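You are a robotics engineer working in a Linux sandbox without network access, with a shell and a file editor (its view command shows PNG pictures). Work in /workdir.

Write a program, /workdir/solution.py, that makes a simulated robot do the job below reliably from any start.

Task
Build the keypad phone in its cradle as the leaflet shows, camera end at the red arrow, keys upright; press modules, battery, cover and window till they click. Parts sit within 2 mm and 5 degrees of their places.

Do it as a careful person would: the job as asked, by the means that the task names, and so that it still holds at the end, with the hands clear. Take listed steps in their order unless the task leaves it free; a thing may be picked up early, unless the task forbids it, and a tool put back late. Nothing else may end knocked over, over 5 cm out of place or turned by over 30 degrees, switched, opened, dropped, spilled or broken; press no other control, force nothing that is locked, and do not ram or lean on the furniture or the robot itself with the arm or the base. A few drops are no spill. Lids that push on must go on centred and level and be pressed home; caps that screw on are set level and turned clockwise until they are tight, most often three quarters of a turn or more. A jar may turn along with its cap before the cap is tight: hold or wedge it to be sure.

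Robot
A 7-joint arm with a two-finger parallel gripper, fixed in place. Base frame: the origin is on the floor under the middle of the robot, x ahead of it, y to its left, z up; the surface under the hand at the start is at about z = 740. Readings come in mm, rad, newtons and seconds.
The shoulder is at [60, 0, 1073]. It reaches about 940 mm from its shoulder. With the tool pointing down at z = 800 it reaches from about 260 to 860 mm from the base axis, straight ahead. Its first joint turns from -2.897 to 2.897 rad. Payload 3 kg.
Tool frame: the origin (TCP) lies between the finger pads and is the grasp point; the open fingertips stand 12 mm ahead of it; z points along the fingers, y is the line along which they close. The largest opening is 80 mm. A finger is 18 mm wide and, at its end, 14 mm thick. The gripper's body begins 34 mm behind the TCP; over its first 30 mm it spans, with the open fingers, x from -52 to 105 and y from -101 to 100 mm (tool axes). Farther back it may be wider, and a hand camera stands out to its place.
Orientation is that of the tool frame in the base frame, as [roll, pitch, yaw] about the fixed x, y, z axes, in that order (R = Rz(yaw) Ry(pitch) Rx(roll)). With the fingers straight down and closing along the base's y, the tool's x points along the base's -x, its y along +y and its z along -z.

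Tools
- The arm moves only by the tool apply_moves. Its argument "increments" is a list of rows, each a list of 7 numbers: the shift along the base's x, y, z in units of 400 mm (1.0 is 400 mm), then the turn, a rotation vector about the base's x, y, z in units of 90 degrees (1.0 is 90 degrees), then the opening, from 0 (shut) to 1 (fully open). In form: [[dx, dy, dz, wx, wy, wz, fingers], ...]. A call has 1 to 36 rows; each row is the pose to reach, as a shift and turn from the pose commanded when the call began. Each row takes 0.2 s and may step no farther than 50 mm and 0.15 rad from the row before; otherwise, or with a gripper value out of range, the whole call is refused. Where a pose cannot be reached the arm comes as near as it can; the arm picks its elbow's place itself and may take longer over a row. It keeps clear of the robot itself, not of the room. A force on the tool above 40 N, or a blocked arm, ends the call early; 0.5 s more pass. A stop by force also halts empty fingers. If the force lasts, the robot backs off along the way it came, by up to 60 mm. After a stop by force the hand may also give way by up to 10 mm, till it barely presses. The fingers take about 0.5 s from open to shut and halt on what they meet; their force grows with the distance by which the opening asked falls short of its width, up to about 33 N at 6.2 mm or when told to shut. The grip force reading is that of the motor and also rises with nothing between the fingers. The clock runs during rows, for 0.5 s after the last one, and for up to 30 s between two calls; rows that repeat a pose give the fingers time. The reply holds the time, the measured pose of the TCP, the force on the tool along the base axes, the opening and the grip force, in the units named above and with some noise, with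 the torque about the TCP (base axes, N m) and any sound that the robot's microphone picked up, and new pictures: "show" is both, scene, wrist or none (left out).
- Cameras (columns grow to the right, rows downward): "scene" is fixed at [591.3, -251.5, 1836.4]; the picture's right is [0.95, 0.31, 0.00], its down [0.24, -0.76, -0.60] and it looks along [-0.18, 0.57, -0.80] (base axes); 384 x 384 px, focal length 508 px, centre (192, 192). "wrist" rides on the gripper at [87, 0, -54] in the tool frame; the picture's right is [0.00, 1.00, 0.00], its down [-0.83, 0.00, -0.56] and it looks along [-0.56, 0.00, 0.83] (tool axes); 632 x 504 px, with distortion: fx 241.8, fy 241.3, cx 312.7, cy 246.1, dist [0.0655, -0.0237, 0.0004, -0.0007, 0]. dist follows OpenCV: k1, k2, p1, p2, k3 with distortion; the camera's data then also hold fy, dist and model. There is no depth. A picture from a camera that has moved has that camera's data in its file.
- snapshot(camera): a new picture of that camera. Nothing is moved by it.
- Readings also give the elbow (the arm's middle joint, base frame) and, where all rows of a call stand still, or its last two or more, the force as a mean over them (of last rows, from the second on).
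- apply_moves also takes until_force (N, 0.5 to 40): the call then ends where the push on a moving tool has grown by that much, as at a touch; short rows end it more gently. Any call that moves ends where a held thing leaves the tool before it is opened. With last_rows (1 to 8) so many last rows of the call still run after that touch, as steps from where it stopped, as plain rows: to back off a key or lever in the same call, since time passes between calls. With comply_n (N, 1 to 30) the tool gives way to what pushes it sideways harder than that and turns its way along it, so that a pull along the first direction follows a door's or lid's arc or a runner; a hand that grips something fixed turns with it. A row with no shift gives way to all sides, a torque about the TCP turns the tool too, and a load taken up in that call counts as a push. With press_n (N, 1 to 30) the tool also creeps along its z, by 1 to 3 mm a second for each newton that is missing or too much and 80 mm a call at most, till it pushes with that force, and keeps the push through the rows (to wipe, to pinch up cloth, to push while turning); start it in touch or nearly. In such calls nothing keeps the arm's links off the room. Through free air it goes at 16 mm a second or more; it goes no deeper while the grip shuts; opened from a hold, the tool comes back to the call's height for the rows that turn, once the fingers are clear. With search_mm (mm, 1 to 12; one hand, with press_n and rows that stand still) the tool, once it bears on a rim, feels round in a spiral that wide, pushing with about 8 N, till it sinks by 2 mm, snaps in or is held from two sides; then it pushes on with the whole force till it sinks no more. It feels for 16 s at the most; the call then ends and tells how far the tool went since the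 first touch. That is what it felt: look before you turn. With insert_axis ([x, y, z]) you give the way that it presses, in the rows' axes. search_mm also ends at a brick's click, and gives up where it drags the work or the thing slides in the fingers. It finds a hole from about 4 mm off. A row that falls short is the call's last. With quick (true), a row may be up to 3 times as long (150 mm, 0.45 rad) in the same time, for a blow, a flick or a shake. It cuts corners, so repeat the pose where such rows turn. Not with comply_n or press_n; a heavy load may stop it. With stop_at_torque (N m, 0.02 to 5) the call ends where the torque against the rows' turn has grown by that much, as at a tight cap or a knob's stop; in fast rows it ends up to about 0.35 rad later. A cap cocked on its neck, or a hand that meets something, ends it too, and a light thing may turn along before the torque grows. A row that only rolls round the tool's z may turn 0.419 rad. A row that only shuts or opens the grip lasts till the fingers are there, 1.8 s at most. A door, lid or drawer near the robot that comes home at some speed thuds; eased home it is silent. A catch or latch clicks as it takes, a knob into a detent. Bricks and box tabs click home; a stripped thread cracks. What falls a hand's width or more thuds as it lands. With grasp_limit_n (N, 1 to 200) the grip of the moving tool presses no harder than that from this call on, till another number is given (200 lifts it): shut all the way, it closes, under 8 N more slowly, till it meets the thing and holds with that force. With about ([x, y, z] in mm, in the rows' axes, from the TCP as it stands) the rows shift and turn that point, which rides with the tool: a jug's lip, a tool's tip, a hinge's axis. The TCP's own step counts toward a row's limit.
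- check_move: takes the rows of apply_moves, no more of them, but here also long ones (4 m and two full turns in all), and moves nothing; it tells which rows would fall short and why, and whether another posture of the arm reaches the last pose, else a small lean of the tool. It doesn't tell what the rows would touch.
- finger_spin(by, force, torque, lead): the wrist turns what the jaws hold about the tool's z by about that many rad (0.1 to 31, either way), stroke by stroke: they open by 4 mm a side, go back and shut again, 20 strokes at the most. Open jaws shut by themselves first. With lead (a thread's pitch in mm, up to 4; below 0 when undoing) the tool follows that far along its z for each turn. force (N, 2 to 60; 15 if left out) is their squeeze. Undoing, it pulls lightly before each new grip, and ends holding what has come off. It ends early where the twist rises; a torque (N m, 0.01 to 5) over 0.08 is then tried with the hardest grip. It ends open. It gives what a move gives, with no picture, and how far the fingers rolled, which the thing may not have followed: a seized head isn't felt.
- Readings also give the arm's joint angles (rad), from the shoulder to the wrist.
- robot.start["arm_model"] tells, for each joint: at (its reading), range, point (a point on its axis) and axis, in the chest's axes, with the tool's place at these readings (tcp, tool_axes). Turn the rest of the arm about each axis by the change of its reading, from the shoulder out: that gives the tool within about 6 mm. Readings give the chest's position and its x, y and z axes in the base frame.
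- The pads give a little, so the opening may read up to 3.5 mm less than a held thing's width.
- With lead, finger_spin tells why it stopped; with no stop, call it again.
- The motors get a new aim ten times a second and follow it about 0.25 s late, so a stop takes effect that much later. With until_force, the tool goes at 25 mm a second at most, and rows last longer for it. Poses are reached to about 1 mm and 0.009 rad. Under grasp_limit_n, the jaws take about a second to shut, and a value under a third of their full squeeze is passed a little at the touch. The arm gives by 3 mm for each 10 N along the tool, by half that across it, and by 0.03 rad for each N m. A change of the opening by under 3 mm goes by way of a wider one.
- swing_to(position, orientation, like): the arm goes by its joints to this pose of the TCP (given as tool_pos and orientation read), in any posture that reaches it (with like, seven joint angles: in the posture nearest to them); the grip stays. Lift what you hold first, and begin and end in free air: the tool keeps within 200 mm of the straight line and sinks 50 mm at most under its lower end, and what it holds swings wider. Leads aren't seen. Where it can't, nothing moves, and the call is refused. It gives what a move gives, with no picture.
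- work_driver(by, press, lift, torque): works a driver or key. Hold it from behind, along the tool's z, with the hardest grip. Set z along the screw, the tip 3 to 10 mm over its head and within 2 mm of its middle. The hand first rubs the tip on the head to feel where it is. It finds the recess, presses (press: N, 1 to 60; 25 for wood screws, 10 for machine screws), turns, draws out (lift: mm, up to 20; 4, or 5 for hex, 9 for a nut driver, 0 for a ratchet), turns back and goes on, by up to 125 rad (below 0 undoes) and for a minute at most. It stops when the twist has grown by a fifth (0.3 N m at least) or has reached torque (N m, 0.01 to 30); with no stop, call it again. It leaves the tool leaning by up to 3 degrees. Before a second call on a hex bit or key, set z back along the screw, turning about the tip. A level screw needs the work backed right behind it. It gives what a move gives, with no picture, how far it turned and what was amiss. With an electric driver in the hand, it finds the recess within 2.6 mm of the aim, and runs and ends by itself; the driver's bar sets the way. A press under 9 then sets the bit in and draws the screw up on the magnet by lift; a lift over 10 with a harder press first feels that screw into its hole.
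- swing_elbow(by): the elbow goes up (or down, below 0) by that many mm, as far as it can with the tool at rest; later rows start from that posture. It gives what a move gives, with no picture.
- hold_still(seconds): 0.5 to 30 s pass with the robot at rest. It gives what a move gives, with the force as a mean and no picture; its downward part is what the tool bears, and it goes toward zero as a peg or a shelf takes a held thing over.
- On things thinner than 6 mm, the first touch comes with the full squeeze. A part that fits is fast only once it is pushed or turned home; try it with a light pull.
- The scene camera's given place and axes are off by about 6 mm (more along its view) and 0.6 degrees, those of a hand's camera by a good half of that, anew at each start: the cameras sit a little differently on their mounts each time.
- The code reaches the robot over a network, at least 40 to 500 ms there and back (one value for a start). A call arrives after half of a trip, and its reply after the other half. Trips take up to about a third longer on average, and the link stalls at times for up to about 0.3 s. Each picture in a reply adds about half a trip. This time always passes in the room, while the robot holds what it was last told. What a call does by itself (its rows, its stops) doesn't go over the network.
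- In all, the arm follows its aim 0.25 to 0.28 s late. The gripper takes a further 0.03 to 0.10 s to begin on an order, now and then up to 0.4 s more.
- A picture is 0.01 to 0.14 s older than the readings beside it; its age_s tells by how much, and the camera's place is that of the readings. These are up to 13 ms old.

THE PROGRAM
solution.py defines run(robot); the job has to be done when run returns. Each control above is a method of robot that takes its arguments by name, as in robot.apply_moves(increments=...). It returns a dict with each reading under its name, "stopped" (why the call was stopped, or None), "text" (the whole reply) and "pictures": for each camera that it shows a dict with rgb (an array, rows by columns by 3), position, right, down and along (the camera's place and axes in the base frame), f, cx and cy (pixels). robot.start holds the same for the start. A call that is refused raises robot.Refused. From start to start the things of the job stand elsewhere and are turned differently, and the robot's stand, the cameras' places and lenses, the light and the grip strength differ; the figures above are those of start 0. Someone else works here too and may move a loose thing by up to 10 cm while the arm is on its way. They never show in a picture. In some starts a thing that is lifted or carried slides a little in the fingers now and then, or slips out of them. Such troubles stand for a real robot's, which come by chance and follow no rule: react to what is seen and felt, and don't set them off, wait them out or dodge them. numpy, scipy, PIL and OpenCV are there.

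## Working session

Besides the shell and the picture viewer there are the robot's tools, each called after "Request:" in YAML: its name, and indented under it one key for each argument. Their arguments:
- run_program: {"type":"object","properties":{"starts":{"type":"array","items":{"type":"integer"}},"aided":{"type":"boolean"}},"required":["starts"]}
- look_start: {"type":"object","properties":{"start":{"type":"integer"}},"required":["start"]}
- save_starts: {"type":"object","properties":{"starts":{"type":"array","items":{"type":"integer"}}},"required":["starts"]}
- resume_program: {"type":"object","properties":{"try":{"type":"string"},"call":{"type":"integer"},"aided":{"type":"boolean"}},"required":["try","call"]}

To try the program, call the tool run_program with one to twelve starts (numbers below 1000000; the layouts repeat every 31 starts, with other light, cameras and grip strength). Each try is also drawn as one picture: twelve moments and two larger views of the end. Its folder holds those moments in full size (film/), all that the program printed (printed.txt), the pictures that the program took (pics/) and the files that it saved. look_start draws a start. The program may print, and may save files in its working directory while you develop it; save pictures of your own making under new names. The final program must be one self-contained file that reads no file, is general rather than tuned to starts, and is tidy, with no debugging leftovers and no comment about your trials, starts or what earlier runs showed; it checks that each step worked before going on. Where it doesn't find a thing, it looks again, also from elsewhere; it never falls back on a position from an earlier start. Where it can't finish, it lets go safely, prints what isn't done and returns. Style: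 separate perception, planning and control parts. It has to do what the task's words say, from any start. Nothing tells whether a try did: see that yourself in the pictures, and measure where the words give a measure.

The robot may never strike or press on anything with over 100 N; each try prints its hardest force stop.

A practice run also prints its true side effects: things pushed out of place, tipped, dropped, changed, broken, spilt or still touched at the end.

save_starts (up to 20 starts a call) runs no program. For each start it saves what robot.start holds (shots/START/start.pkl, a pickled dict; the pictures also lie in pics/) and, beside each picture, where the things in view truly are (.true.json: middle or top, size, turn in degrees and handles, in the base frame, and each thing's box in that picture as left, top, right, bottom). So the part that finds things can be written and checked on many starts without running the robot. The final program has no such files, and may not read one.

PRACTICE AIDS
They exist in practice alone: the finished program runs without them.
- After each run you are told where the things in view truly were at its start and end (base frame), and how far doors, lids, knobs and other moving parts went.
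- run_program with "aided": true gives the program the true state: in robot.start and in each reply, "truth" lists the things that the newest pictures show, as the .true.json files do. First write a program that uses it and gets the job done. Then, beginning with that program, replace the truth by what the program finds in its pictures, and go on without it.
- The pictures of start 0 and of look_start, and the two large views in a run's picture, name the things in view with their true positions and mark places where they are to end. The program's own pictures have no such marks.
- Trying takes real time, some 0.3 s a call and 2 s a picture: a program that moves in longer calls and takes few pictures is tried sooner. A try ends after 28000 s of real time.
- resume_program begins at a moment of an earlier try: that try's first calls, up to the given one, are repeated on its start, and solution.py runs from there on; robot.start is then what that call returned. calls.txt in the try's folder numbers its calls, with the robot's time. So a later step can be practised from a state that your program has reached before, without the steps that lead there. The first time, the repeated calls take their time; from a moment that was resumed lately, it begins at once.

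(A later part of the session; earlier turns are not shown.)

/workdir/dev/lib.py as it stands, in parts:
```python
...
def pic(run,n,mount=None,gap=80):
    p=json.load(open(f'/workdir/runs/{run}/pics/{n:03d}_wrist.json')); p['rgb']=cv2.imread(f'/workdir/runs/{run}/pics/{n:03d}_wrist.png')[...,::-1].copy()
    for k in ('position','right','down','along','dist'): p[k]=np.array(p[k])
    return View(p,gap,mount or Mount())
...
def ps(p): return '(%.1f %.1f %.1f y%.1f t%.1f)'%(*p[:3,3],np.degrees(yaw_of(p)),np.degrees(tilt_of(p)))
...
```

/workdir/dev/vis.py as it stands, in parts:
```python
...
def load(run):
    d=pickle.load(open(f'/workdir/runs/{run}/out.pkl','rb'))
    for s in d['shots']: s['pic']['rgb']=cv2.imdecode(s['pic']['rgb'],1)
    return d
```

Request:
run_program:
  starts: [90,91,92,93,94,95,96,97,98,99]

```text
start 90: the program ran to its end; ended at 1588 s after 467 calls; force stops 0; side effects: none; picture: runs/041_start90/film.png
truly, at the start (base frame, mm): back shell middle [104.0, 720.0, 749.0], turned -91.0 degrees; main board middle [261.0, 699.0, 756.0], turned -56.0 degrees; number keypad middle [349.0, 368.0, 758.0], turned -48.0 degrees; call keypad middle [412.0, 297.0, 758.0], turned -48.0 degrees; charging port middle [124.0, 563.0, 756.0], turned -56.0 degrees; flat battery middle [191.0, 518.0, 757.0], turned -56.0 degrees; vibration motor middle [84.0, 621.0, 756.0], turned -56.0 degrees; loudspeaker middle [173.0, 597.0, 756.0], turned -56.0 degrees; square camera middle [134.0, 655.0, 756.0], turned -56.0 degrees; display middle [462.0, 362.0, 757.0], turned -48.0 degrees; earpiece middle [505.0, 313.0, 757.0], turned -48.0 degrees; front cover middle [476.0, 481.0, 750.0], turned -48.0 degrees; screen window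 middle [550.0, 413.0, 755.0], turned -48.0 degrees; parts board middle [464.0, 381.0, 747.0], turned -48.0 degrees
truly, at the end (base frame, mm): back shell middle [382.0, 524.0, 758.0], turned -45.0 degrees; number keypad middle [358.0, 500.0, 766.0], turned -45.0 degrees; call keypad middle [380.0, 523.0, 766.0], turned -45.0 degrees; display middle [402.0, 544.0, 764.0], turned -45.0 degrees; front cover middle [382.0, 524.0, 766.0], turned -45.0 degrees; screen window middle [428.0, 516.0, 758.0], turned -50.0 degrees; parts board middle [464.0, 381.0, 747.0], turned -48.0 degrees; parts board middle [223.0, 621.0, 747.0], turned -56.0 degrees; leaflet middle [528.0, 723.0, 873.0], turned -44.0 degrees
Not done: screen window

start 91: the program ran to its end; ended at 1317 s after 558 calls; force stops 0; side effects: none; picture: runs/041_start91/film.png
truly, at the start (base frame, mm): back shell middle [226.0, 805.0, 750.0], turned -59.0 degrees; main board middle [253.0, 719.0, 756.0], turned -48.0 degrees; number keypad middle [373.0, 345.0, 758.0], turned -46.0 degrees; call keypad middle [438.0, 277.0, 758.0], turned -46.0 degrees; charging port middle [134.0, 567.0, 756.0], turned -48.0 degrees; flat battery middle [207.0, 531.0, 757.0], turned -48.0 degrees; vibration motor middle [88.0, 619.0, 756.0], turned -48.0 degrees; loudspeaker middle [179.0, 607.0, 756.0], turned -48.0 degrees; square camera middle [133.0, 659.0, 756.0], turned -48.0 degrees; display middle [486.0, 343.0, 757.0], turned -46.0 degrees; front cover middle [493.0, 500.0, 749.0], turned -36.0 degrees; screen window middle [572.0, 397.0, 755.0], turned -46.0 degrees; black audio lead middle [16.0, 766.0, 742.0]; parts board middle [226.0, 637.0, 747.0], turned -48.0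 degrees
truly, at the end (base frame, mm): back shell middle [382.0, 524.0, 758.0], turned -45.0 degrees; number keypad middle [358.0, 501.0, 766.0], turned -45.0 degrees; call keypad middle [380.0, 523.0, 766.0], turned -45.0 degrees; display middle [402.0, 544.0, 764.0], turned -45.0 degrees; front cover middle [382.0, 524.0, 766.0], turned -45.0 degrees; screen window middle [402.0, 544.0, 770.0], turned -45.0 degrees; parts board middle [488.0, 362.0, 747.0], turned -46.0 degrees; parts board middle [226.0, 637.0, 747.0], turned -48.0 degrees; leaflet middle [532.0, 765.0, 873.0], turned -44.0 degrees
The phone is assembled.

start 92: the program ran to its end; ended at 990 s after 459 calls; force stops 0; side effects: none; picture: runs/041_start92/film.png
truly, at the start (base frame, mm): back shell middle [854.0, 371.0, 750.0], turned 93.0 degrees; main board middle [837.0, 295.0, 756.0], turned -91.0 degrees; number keypad middle [674.0, 14.0, 758.0], turned -95.0 degrees; call keypad middle [666.0, -80.0, 758.0], turned -95.0 degrees; charging port middle [647.0, 262.0, 756.0], turned -91.0 degrees; flat battery middle [676.0, 187.0, 757.0], turned -91.0 degrees; vibration motor middle [648.0, 332.0, 756.0], turned -91.0 degrees; loudspeaker middle [707.0, 262.0, 756.0], turned -91.0 degrees; square camera middle [708.0, 332.0, 756.0], turned -91.0 degrees; display middle [747.0, -72.0, 757.0], turned -95.0 degrees; earpiece middle [742.0, -136.0, 757.0], turned -95.0 degrees; front cover middle [843.0, 1.0, 750.0], turned -95.0 degrees; screen window middle [845.0, -100.0, 755.0], turned -95.0 degrees
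truly, at the end (base frame, mm): back shell middle [790.0, 100.0, 758.0], turned -90.0 degrees; number keypad middle [757.0, 100.0, 766.0], turned -91.0 degrees; call keypad middle [788.0, 100.0, 766.0], turned -90.0 degrees; display middle [818.0, 100.0, 764.0], turned -90.0 degrees; front cover middle [790.0, 100.0, 766.0], turned -90.0 degrees; screen window middle [818.0, 100.0, 770.0], turned -91.0 degrees; parts board middle [762.0, 253.0, 747.0], turned -91.0 degrees; parts board middle [763.0, -60.0, 747.0], turned -95.0 degrees; leaflet middle [1066.0, 215.0, 873.0], turned -90.0 degrees
The phone is assembled.

start 93: the program ran to its end; ended at 668 s after 365 calls; force stops 0; side effects: none; picture: runs/041_start93/film.png
truly, at the start (base frame, mm): back shell middle [387.0, 632.0, 751.0], turned -57.0 degrees; main board middle [327.0, 724.0, 756.0], turned -57.0 degrees; number keypad middle [428.0, 326.0, 758.0], turned -40.0 degrees; call keypad middle [501.0, 265.0, 758.0], turned -40.0 degrees; charging port middle [186.0, 592.0, 756.0], turned -57.0 degrees; flat battery middle [252.0, 545.0, 757.0], turned -57.0 degrees; vibration motor middle [148.0, 650.0, 756.0], turned -57.0 degrees; loudspeaker middle [237.0, 624.0, 756.0], turned -57.0 degrees; square camera middle [199.0, 683.0, 756.0], turned -57.0 degrees; display middle [541.0, 336.0, 757.0], turned -40.0 degrees; earpiece middle [591.0, 294.0, 757.0], turned -40.0 degrees; front cover middle [510.0, 449.0, 750.0], turned -58.0 degrees; screen window middle [620.0, 400.0, 755.0], turned -40.0 degrees; parts board middle [287.0, 647.0, 747.0], turned -57.0 degrees; black audio lead middle [87.0, 766.0, 742.0]; black plug middle [193.0, 842.0, 744.0], turned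 -45.0 degrees
truly, at the end (base frame, mm): back shell middle [452.0, 523.0, 758.0], turned -45.0 degrees; number keypad middle [428.0, 499.0, 766.0], turned -45.0 degrees; call keypad middle [450.0, 521.0, 766.0], turned -45.0 degrees; display middle [472.0, 543.0, 764.0], turned -45.0 degrees; front cover middle [452.0, 523.0, 766.0], turned -45.0 degrees; screen window middle [473.0, 543.0, 770.0], turned -45.0 degrees; parts board middle [540.0, 356.0, 747.0], turned -40.0 degrees; parts board middle [287.0, 647.0, 747.0], turned -57.0 degrees; leaflet middle [663.0, 692.0, 873.0], turned -44.0 degrees
The phone is assembled.

start 94: the program ran to its end; ended at 702 s after 405 calls; force stops 0; side effects: none; picture: runs/041_start94/film.png
truly, at the start (base frame, mm): back shell middle [331.0, 722.0, 751.0], turned -28.0 degrees; main board middle [233.0, 772.0, 756.0], turned -28.0 degrees; number keypad middle [416.0, 371.0, 758.0], turned -47.0 degrees; call keypad middle [480.0, 301.0, 758.0], turned -47.0 degrees; charging port middle [176.0, 588.0, 756.0], turned -28.0 degrees; flat battery middle [257.0, 580.0, 757.0], turned -28.0 degrees; loudspeaker middle [204.0, 641.0, 756.0], turned -28.0 degrees; square camera middle [142.0, 673.0, 756.0], turned -28.0 degrees; display middle [529.0, 367.0, 757.0], turned -47.0 degrees; earpiece middle [573.0, 319.0, 757.0], turned -47.0 degrees; front cover middle [330.0, 436.0, 748.0], turned -62.0 degrees; screen window middle [616.0, 419.0, 755.0], turned -47.0 degrees; parts board middle [531.0, 386.0, 747.0], turned -47.0 degrees; parts board middle [237.0, 686.0, 747.0], turned -28.0 degrees
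truly, at the end (base frame, mm): back shell middle [417.0, 559.0, 758.0], turned -45.0 degrees; number keypad middle [394.0, 535.0, 766.0], turned -45.0 degrees; call keypad middle [416.0, 557.0, 766.0], turned -45.0 degrees; display middle [437.0, 579.0, 764.0], turned -45.0 degrees; front cover middle [417.0, 559.0, 766.0], turned -45.0 degrees; screen window middle [437.0, 579.0, 770.0], turned -45.0 degrees; parts board middle [531.0, 386.0, 747.0], turned -47.0 degrees; parts board middle [237.0, 686.0, 747.0], turned -28.0 degrees; leaflet middle [601.0, 752.0, 873.0], turned -45.0 degrees
truly, parts that move: light switch rocker turns from -7 (shut) to 7 (open) degrees: 7 at the start, 7 to 7 on the way, 7 at the end
The phone is assembled.

start 95: the program ran to its end; ended at 947 s after 411 calls; force stops 0; side effects: none; picture: runs/041_start95/film.png
truly, at the start (base frame, mm): back shell middle [354.0, 720.0, 751.0], turned -65.0 degrees; main board middle [272.0, 814.0, 756.0], turned -50.0 degrees; number keypad middle [399.0, 447.0, 758.0], turned -42.0 degrees; call keypad middle [469.0, 383.0, 758.0], turned -42.0 degrees; charging port middle [150.0, 664.0, 756.0], turned -50.0 degrees; flat battery middle [221.0, 626.0, 757.0], turned -50.0 degrees; vibration motor middle [104.0, 717.0, 756.0], turned -50.0 degrees; loudspeaker middle [195.0, 703.0, 756.0], turned -50.0 degrees; square camera middle [150.0, 756.0, 756.0], turned -50.0 degrees; display middle [512.0, 452.0, 757.0], turned -42.0 degrees; front cover middle [693.0, 495.0, 748.0], turned 140.0 degrees; screen window middle [594.0, 513.0, 755.0], turned -42.0 degrees
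truly, at the end (base frame, mm): back shell middle [417.0, 630.0, 758.0], turned -45.0 degrees; number keypad middle [393.0, 607.0, 766.0], turned -45.0 degrees; call keypad middle [415.0, 629.0, 766.0], turned -45.0 degrees; display middle [437.0, 650.0, 764.0], turned -45.0 degrees; front cover middle [417.0, 630.0, 766.0], turned -45.0 degrees; screen window middle [437.0, 650.0, 770.0], turned -45.0 degrees; parts board middle [512.0, 472.0, 747.0], turned -42.0 degrees; parts board middle [242.0, 733.0, 747.0], turned -50.0 degrees; leaflet middle [572.0, 845.0, 873.0], turned -39.0 degrees
The phone is assembled.

start 96: the program ran to its end; ended at 665 s after 356 calls; force stops 0; side effects: none; picture: runs/041_start96/film.png
truly, at the start (base frame, mm): back shell middle [461.0, 681.0, 751.0], turned 123.0 degrees; main board middle [345.0, 746.0, 756.0], turned -38.0 degrees; number keypad middle [461.0, 412.0, 758.0], turned -58.0 degrees; call keypad middle [512.0, 331.0, 758.0], turned -58.0 degrees; charging port middle [256.0, 574.0, 756.0], turned -38.0 degrees; flat battery middle [334.0, 552.0, 757.0], turned -38.0 degrees; vibration motor middle [201.0, 617.0, 756.0], turned -38.0 degrees; loudspeaker middle [293.0, 621.0, 756.0], turned -38.0 degrees; square camera middle [237.0, 664.0, 756.0], turned -38.0 degrees; display middle [572.0, 387.0, 757.0], turned -58.0 degrees; earpiece middle [607.0, 332.0, 757.0], turned -58.0 degrees; front cover middle [632.0, 503.0, 750.0], turned 135.0 degrees; screen window middle [667.0, 424.0, 755.0], turned -58.0 degrees; parts board middle [577.0, 406.0, 747.0], turned -58.0 degrees
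truly, at the end (base frame, mm): back shell middle [487.0, 558.0, 758.0], turned -45.0 degrees; number keypad middle [464.0, 535.0, 766.0], turned -45.0 degrees; call keypad middle [486.0, 557.0, 766.0], turned -45.0 degrees; display middle [507.0, 578.0, 764.0], turned -45.0 degrees; front cover middle [487.0, 558.0, 766.0], turned -45.0 degrees; screen window middle [508.0, 578.0, 770.0], turned -45.0 degrees; parts board middle [577.0, 406.0, 747.0], turned -58.0 degrees; parts board middle [333.0, 660.0, 747.0], turned -38.0 degrees; leaflet middle [699.0, 709.0, 873.0], turned -46.0 degrees
truly, parts that move: light switch rocker turns from -7 (shut) to 7 (open) degrees: 7 at the start, 7 to 7 on the way, 7 at the end
The phone is assembled.

start 97: the program ran to its end; ended at 898 s after 448 calls; force stops 0; side effects: none; picture: runs/041_start97/film.png
truly, at the start (base frame, mm): back shell middle [257.0, 806.0, 750.0], turned -34.0 degrees; main board middle [309.0, 740.0, 756.0], turned -41.0 degrees; number keypad middle [415.0, 352.0, 758.0], turned -50.0 degrees; call keypad middle [476.0, 280.0, 758.0], turned -50.0 degrees; charging port middle [212.0, 573.0, 756.0], turned -41.0 degrees; flat battery middle [288.0, 547.0, 757.0], turned -41.0 degrees; loudspeaker middle [251.0, 618.0, 756.0], turned -41.0 degrees; display middle [528.0, 342.0, 757.0], turned -50.0 degrees; earpiece middle [569.0, 292.0, 757.0], turned -50.0 degrees; front cover middle [541.0, 503.0, 749.0], turned 134.0 degrees; screen window middle [617.0, 391.0, 755.0], turned -50.0 degrees; parts board middle [531.0, 362.0, 747.0], turned -50.0 degrees
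truly, at the end (base frame, mm): back shell middle [453.0, 524.0, 758.0], turned -45.0 degrees; number keypad middle [428.0, 500.0, 766.0], turned -45.0 degrees; call keypad middle [451.0, 523.0, 766.0], turned -45.0 degrees; display middle [472.0, 544.0, 764.0], turned -45.0 degrees; front cover middle [453.0, 524.0, 766.0], turned -45.0 degrees; screen window middle [473.0, 544.0, 770.0], turned -46.0 degrees; parts board middle [531.0, 362.0, 747.0], turned -50.0 degrees; parts board middle [293.0, 655.0, 747.0], turned -41.0 degrees; leaflet middle [660.0, 701.0, 873.0], turned -43.0 degrees
The phone is assembled.

start 98: the program ran to its end; ended at 904 s after 426 calls; force stops 0; side effects: none; picture: runs/041_start98/film.png
truly, at the start (base frame, mm): back shell middle [414.0, 703.0, 751.0], turned -44.0 degrees; main board middle [335.0, 780.0, 756.0], turned -44.0 degrees; number keypad middle [465.0, 361.0, 758.0], turned -36.0 degrees; call keypad middle [542.0, 305.0, 758.0], turned -36.0 degrees; charging port middle [229.0, 618.0, 756.0], turned -44.0 degrees; flat battery middle [303.0, 588.0, 757.0], turned -44.0 degrees; loudspeaker middle [270.0, 662.0, 756.0], turned -44.0 degrees; square camera middle [220.0, 710.0, 756.0], turned -44.0 degrees; display middle [577.0, 378.0, 757.0], turned -36.0 degrees; earpiece middle [630.0, 340.0, 757.0], turned -36.0 degrees; front cover middle [740.0, 397.0, 748.0], turned -40.0 degrees; screen window middle [652.0, 447.0, 755.0], turned -36.0 degrees; parts board middle [575.0, 398.0, 747.0], turned -36.0 degrees
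truly, at the end (base frame, mm): back shell middle [488.0, 559.0, 758.0], turned -45.0 degrees; number keypad middle [465.0, 535.0, 766.0], turned -45.0 degrees; call keypad middle [487.0, 558.0, 766.0], turned -45.0 degrees; display middle [508.0, 580.0, 764.0], turned -45.0 degrees; front cover middle [488.0, 559.0, 766.0], turned -45.0 degrees; screen window middle [508.0, 579.0, 770.0], turned -45.0 degrees; parts board middle [575.0, 398.0, 747.0], turned -36.0 degrees; parts board middle [314.0, 696.0, 747.0], turned -44.0 degrees; leaflet middle [651.0, 764.0, 873.0], turned -50.0 degrees
The phone is assembled.

start 99: the program ran to its end; ended at 648 s after 371 calls; force stops 0; side effects: none; picture: runs/041_start99/film.png
truly, at the start (base frame, mm): back shell middle [466.0, 625.0, 751.0], turned -50.0 degrees; main board middle [394.0, 709.0, 756.0], turned -50.0 degrees; number keypad middle [539.0, 335.0, 758.0], turned -45.0 degrees; call keypad middle [606.0, 268.0, 758.0], turned -45.0 degrees; charging port middle [272.0, 559.0, 756.0], turned -50.0 degrees; flat battery middle [344.0, 522.0, 757.0], turned -50.0 degrees; vibration motor middle [227.0, 613.0, 756.0], turned -50.0 degrees; loudspeaker middle [318.0, 598.0, 756.0], turned -50.0 degrees; square camera middle [273.0, 652.0, 756.0], turned -50.0 degrees; display middle [652.0, 336.0, 757.0], turned -45.0 degrees; front cover middle [639.0, 440.0, 750.0], turned -59.0 degrees; screen window middle [737.0, 393.0, 755.0], turned -45.0 degrees; parts board middle [365.0, 628.0, 747.0], turned -50.0 degrees; black audio lead middle [158.0, 766.0, 742.0]
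truly, at the end (base frame, mm): back shell middle [523.0, 524.0, 758.0], turned -45.0 degrees; number keypad middle [499.0, 500.0, 766.0], turned -45.0 degrees; call keypad middle [522.0, 522.0, 766.0], turned -45.0 degrees; display middle [543.0, 543.0, 764.0], turned -44.0 degrees; front cover middle [523.0, 524.0, 766.0], turned -45.0 degrees; screen window middle [543.0, 544.0, 770.0], turned -46.0 degrees; parts board middle [365.0, 628.0, 747.0], turned -50.0 degrees; parts board middle [653.0, 355.0, 747.0], turned -45.0 degrees; leaflet middle [720.0, 698.0, 873.0], turned -48.0 degrees
The phone is assembled.
```

View /workdir/runs/041_start90/film.png

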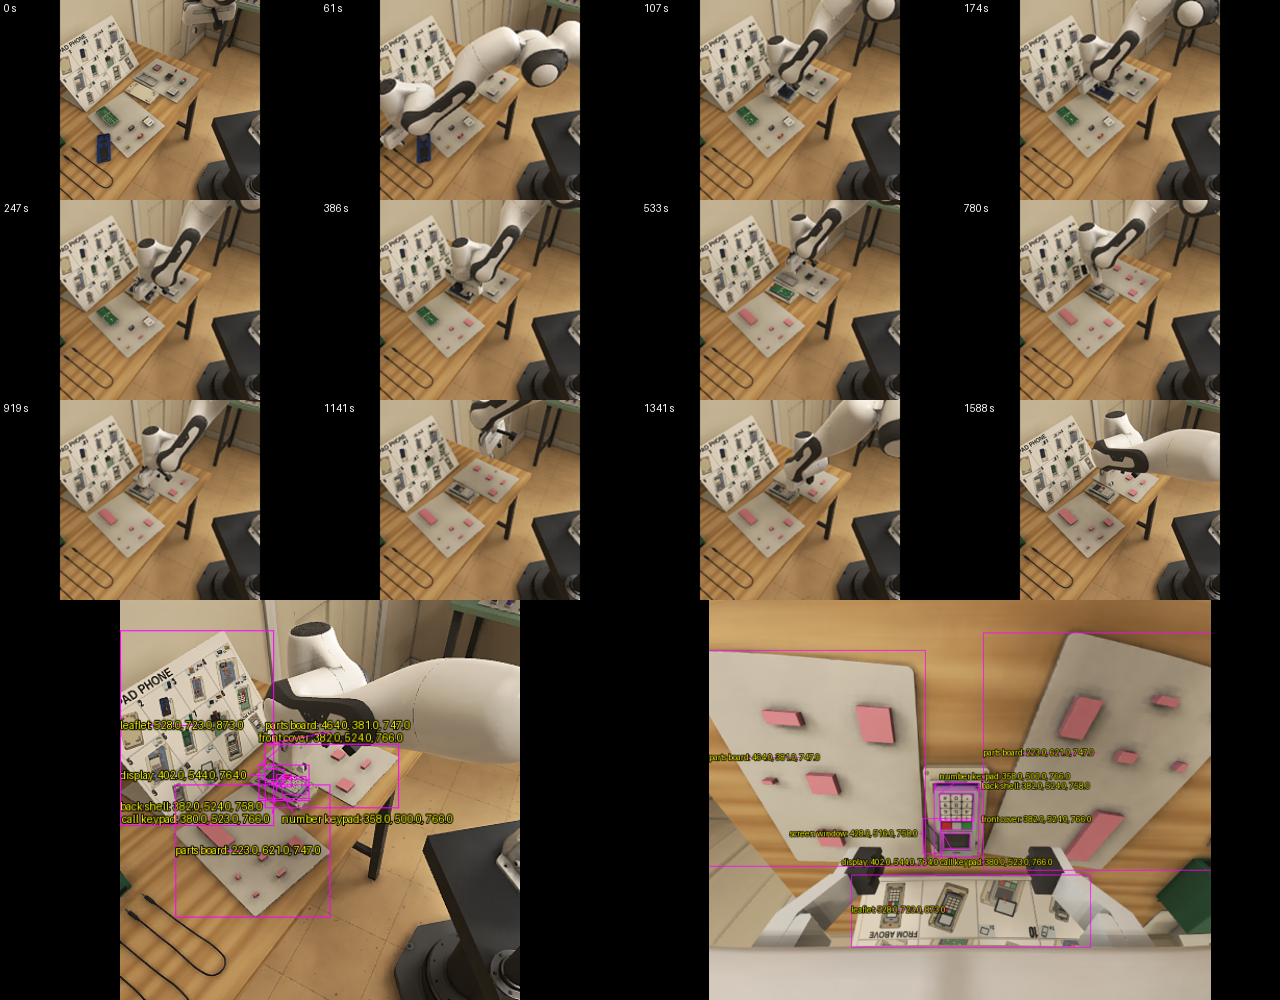

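```bash
cd /workdir; cp solution.py /tmp/solution_041.py; ls runs/041_start90; ls runs/041_start90/pics | grep png | wc -l; tail -130 runs/041_start90/calls.txt | cut -c1-200
```

```text
calls.txt
film
film.png
pics
printed.txt
solution.py
226
338 799.5 s apply_moves
339 805.2 s apply_moves
340 811.0 s apply_moves
341 819.0 s apply_moves
342 824.8 s apply_moves
343 829.0 s apply_moves
344 834.7 s apply_moves
345 840.4 s apply_moves
346 851.2 s apply_moves
347 852.4 s apply_moves
348 860.2 s apply_moves
349 864.0 s apply_moves
350 869.7 s apply_moves
351 875.4 s apply_moves
352 885.4 s apply_moves
353 888.8 s apply_moves
354 894.5 s apply_moves
355 900.2 s apply_moves
356 910.7 s apply_moves
357 912.6 s apply_moves
358 919.3 s apply_moves
359 923.5 s apply_moves
360 929.2 s apply_moves
361 934.9 s apply_moves
362 942.9 s apply_moves
363 949.5 s apply_moves
364 955.5 s apply_moves
365 962.9 s apply_moves
366 973.4 s apply_moves
367 975.7 s apply_moves
368 983.6 s apply_moves
369 989.8 s apply_moves
370 996.5 s apply_moves
371 999.6 s apply_moves
372 1005.4 s apply_moves
373 1011.1 s apply_moves
374 1021.5 s apply_moves
375 1024.0 s apply_moves
376 1027.1 s apply_moves
377 1032.9 s apply_moves
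378 1038.7 s apply_moves
379 1049.0 s apply_moves
380 1051.2 s apply_moves
381 1057.4 s apply_moves
382 1062.0 s apply_moves
383 1067.7 s apply_moves
384 1073.5 s apply_moves
385 1083.5 s apply_moves
386 1090.1 s apply_moves
387 1093.4 s apply_moves
388 1099.2 s apply_moves
389 1104.9 s apply_moves
390 1115.3 s apply_moves
391 1118.6 s apply_moves
392 1124.4 s apply_moves
393 1130.1 s apply_moves
394 1140.7 s apply_moves
395 1142.7 s apply_moves
396 1149.2 s apply_moves
397 1153.3 s apply_moves
398 1159.1 s apply_moves
399 1164.8 s apply_moves
400 1175.3 s apply_moves
401 1179.7 s apply_moves
402 1183.8 s apply_moves
403 1189.6 s apply_moves
404 1195.3 s apply_moves
405 1204.8 s apply_moves
406 1209.0 s apply_moves
407 1214.7 s apply_moves
408 1220.5 s apply_moves
409 1230.0 s apply_moves
410 1233.9 s apply_moves
411 1239.6 s apply_moves
412 1245.4 s apply_moves
413 1253.7 s apply_moves
414 1259.5 s apply_moves
415 1266.2 s apply_moves
416 1269.4 s apply_moves
417 1275.1 s apply_moves
418 1280.8 s apply_moves
419 1291.1 s apply_moves
420 1294.6 s apply_moves
421 1300.4 s apply_moves
422 1306.1 s apply_moves
423 1316.8 s apply_moves
424 1318.9 s apply_moves
425 1325.5 s apply_moves
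426 1329.6 s apply_moves
427 1335.3 s apply_moves
428 1341.1 s apply_moves
429 1350.5 s apply_moves
430 1354.6 s apply_moves
431 1360.4 s apply_moves
432 1366.1 s apply_moves
433 1377.0 s apply_moves
434 1379.7 s apply_moves
435 1387.4 s apply_moves
436 1393.5 s apply_moves
437 1400.8 s apply_moves
438 1403.9 s apply_moves
439 1409.7 s apply_moves
440 1415.5 s apply_moves
441 1425.9 s apply_moves
442 1428.4 s apply_moves
443 1431.6 s apply_moves
444 1437.3 s apply_moves
445 1443.1 s apply_moves
446 1453.4 s apply_moves
447 1455.6 s apply_moves
448 1464.8 s apply_moves
449 1471.4 s apply_moves
450 1479.8 s apply_moves
451 1482.9 s apply_moves
452 1493.1 s apply_moves
453 1497.7 s apply_moves
454 1503.4 s apply_moves
455 1509.2 s apply_moves
456 1519.3 s apply_moves
457 1527.0 s apply_moves
458 1530.4 s apply_moves
459 1536.1 s apply_moves
460 1541.9 s apply_moves
461 1552.3 s apply_moves
462 1554.3 s apply_moves
463 1561.0 s apply_moves
464 1565.4 s apply_moves
465 1571.1 s apply_moves
466 1576.9 s apply_moves
467 1587.8 s apply_moves
```

```bash
cd /workdir/dev; export OMP_NUM_THREADS=1 OPENBLAS_NUM_THREADS=1; sed -n 40,80p lib.py; cat vis.py | head -30; python - <<'E'
from lib import *
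run='041_start90'
for n in range(85,135):
    v=pic(run,n); p=json.load(open(f'/workdir/runs/{run}/pics/{n:03d}_wrist.json'))
    print(n,ps(v.tool),[ (k,p[k]) for k in p if k in('time_s','call')])
E
```

```text
def scene_of(st):
    S=Scene(st['poses']['cradle']); S.poses={BY[n]:p for n,p in st['poses'].items()}; S.mats=st['mats']; S.stands=[Box(*b) for b in st['stands']]; S.wood=st['wood']; S.map_clutter(); return S
def gs(g): return '(%.0f %.0f %.1f) %.0f l%.0f r%.1f'%(*g.pose[:2,3],g.pose[2,3]-TIP,np.degrees(yaw_of(g.pose)),np.degrees(tilt_of(g.pose)),g.room)
def ps(p): return '(%.1f %.1f %.1f y%.1f t%.1f)'%(*p[:3,3],np.degrees(yaw_of(p)),np.degrees(tilt_of(p)))
def nth(run,k,mount=None,gap=80):
    fs=sorted(glob.glob(f'/workdir/runs/{run}/pics/*_wrist.json'),key=lambda f:int(os.path.basename(f).split('_')[0]))
    return pic(run,int(os.path.basename(fs[k]).split('_')[0]),mount,gap)
def drops(pattern='022_*'):
    for d in sorted(glob.glob('/workdir/runs/'+pattern)):
        run=os.path.basename(d); st=state(run,None if 0 else min(int(f.split('state')[-1][:-4]) for f in glob.glob(d+'/state*.pkl'))); m=mount_of(st)
        for e in pickle.load(open(d+'/drops.pkl','rb')):
            e['run']=run; e['st']=dict(st,poses=e['poses']); e['mount']=m; e['shape']=BY[e['name']]
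            e['views']=lambda e=e:[nth(e['run'],e['first']+k+1,e['mount']) for k in range(4)]
            yield e
def crop(v,c,r,size=180):
    q=v.project(np.array(c,float)); d=np.linalg.norm(v.camera[:3,3]-c); s=size/2/(r*v.focal[0]/d)
    return cv2.warpAffine(v.rgb,np.array([[s,0,size/2-s*q[0]],[0,s,size/2-s*q[1]]]),(size,size),flags=cv2.INTER_CUBIC)
def relief_pic(S,c,r=110,size=440,without=()):
    R=Relief(S,without); P=grid_points(frame(c,S.poses[CRADLE][:3,:3]),r,r,size/2/r)[::-1]
    return cv2.applyColorMap(np.uint8(np.clip((R.at(P)-S.table)*8,0,255)),cv2.COLORMAP_JET)[...,::-1].copy()
def over_relief(v,S,c,z,r=110,size=440,without=()):
    p=frame((c[0],c[1],0),S.poses[CRADLE][:3,:3]); a=flat(v,p,z,2*r,2*r,size/2/r); b=relief_pic(S,np.r_[c[:2],z],r,size,without)[:size,:size]
    a=a[:size,:size].copy(); a[cv2.Canny(b,10,20)>0]=(255,0,255); return a
import re
def exams(pattern):
    """every examine call in the logs, with the truth"""
    for d in sorted(glob.glob('/workdir/runs/'+pattern)):
        run=os.path.basename(d); ns=sorted(int(f.split('state')[-1][:-4]) for f in glob.glob(d+'/state*.pkl')); m=None
        for l in open(d+'/log.txt'):
            g=re.match(r'(\d+)/(\d+) examine (.*) \((\S+) (\S+) (\S+) y(\S+) t(\S+)\) (\d)v -> \((\S+) (\S+) (\S+) y(\S+) t(\S+)\) m(\S+) r(\S+) T\[(\S+), (\S+)\] y(\S+) t(\S+) z\[(\S+), (\S+)\]',l)
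            if not g: continue
            g=g.groups(); f=lambda a,b:np.array(g[a:b],float); n=int(g[0]); p=int(g[1]); nv=int(g[8])
            if m is None: m=mount_of(state(run,ns[0]))
            e=dict(run=run,n=n,shape=BY[g[2]],start=f(3,8),got=f(9,14),match=float(g[14]),rating=float(g[15]),T=f(16,22),mount=m,pics=p,nv=nv,sn=min([k for k in ns if k>=n] or ns[-1:]))
            e['true']=np.hypot(*(e['start'][:2]-e['T'][:2]))<18
            e['views']=lambda e=e:[nth(e['run'],e['pics']-e['nv']+k+1,e['mount']) for k in range(e['nv'])]
            yield e
import numpy as np, cv2, pickle
def project(pic,P):
    P=np.asarray(P,float)-np.asarray(pic['position'])
    z=P@np.asarray(pic['along']); x=P@np.asarray(pic['right'])/z; y=P@np.asarray(pic['down'])/z
    if 'dist' in pic:
        k1,k2,p1,p2,k3=pic['dist']; r2=x*x+y*y; k=1+k1*r2+k2*r2*r2+k3*r2**3
        x,y=x*k+2*p1*x*y+p2*(r2+2*x*x), y*k+p1*(r2+2*y*y)+2*p2*x*y
        bad=(z<=0)|(r2>3.2); x=np.where(bad,1e3,x)
    return np.stack([pic['cx']+pic['f']*x,pic['cy']+pic.get('fy',pic['f'])*y],-1)
def ortho(pic,c,ex,ey,w,h,s,interp=cv2.INTER_CUBIC):
    """w,h in mm, s px/mm; ey up"""
    u=(np.arange(int(w*s))-(int(w*s)-1)/2)/s; v=-(np.arange(int(h*s))-(int(h*s)-1)/2)/s
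    P=np.asarray(c)+u[None,:,None]*np.asarray(ex)+v[:,None,None]*np.asarray(ey)
    q=project(pic,P).astype(np.float32)
    return cv2.remap(pic['rgb'],q[...,0],q[...,1],interp)
def axes(deg):
    y=np.radians(deg); return np.array([np.cos(y),np.sin(y),0]),np.array([-np.sin(y),np.cos(y),0])
def save(n,im): cv2.imwrite('/workdir/view/'+n+'.png',im[...,::-1] if im.ndim==3 else im)
def grid(ims,nc):
    h=max(i.shape[0] for i in ims); w=max(i.shape[1] for i in ims)
    ims=[np.pad(i if i.ndim==3 else np.dstack([i]*3),((0,h-i.shape[0]),(0,w-i.shape[1]),(0,0))) for i in ims]
    while len(ims)%nc: ims.append(np.zeros_like(ims[0]))
    return np.vstack([np.hstack(ims[i:i+nc]) for i in range(0,len(ims),nc)])
from scipy.spatial.transform import Rotation as Rot
def corrected(p,x):
    R0=np.column_stack([p[k] for k in('right','down','along')]); q=dict(p)
    R=R0@Rot.from_rotvec(x[3:6]).as_matrix()
    q['position']=p['position']+R0@np.asarray(x[:3]); q['right'],q['down'],q['along']=R.T
    return q
X10=[-0.2471, 1.1939, 7.7411, 0.0001, 0.0008, 0.0062]Traceback (most recent call last):
  File "<stdin>", line 4, in <module>
  File "/workdir/dev/lib.py", line 33, in pic
    p=json.load(open(f'/workdir/runs/{run}/pics/{n:03d}_wrist.json')); p['rgb']=cv2.imread(f'/workdir/runs/{run}/pics/{n:03d}_wrist.png')[...,::-1].copy()
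                ~~~~^^^^^^^^^^^^^^^^^^^^^^^^^^^^^^^^^^^^^^^^^^^^^^^^
FileNotFoundError: [Errno 2] No such file or directory: '/workdir/runs/041_start90/pics/085_wrist.json'
```

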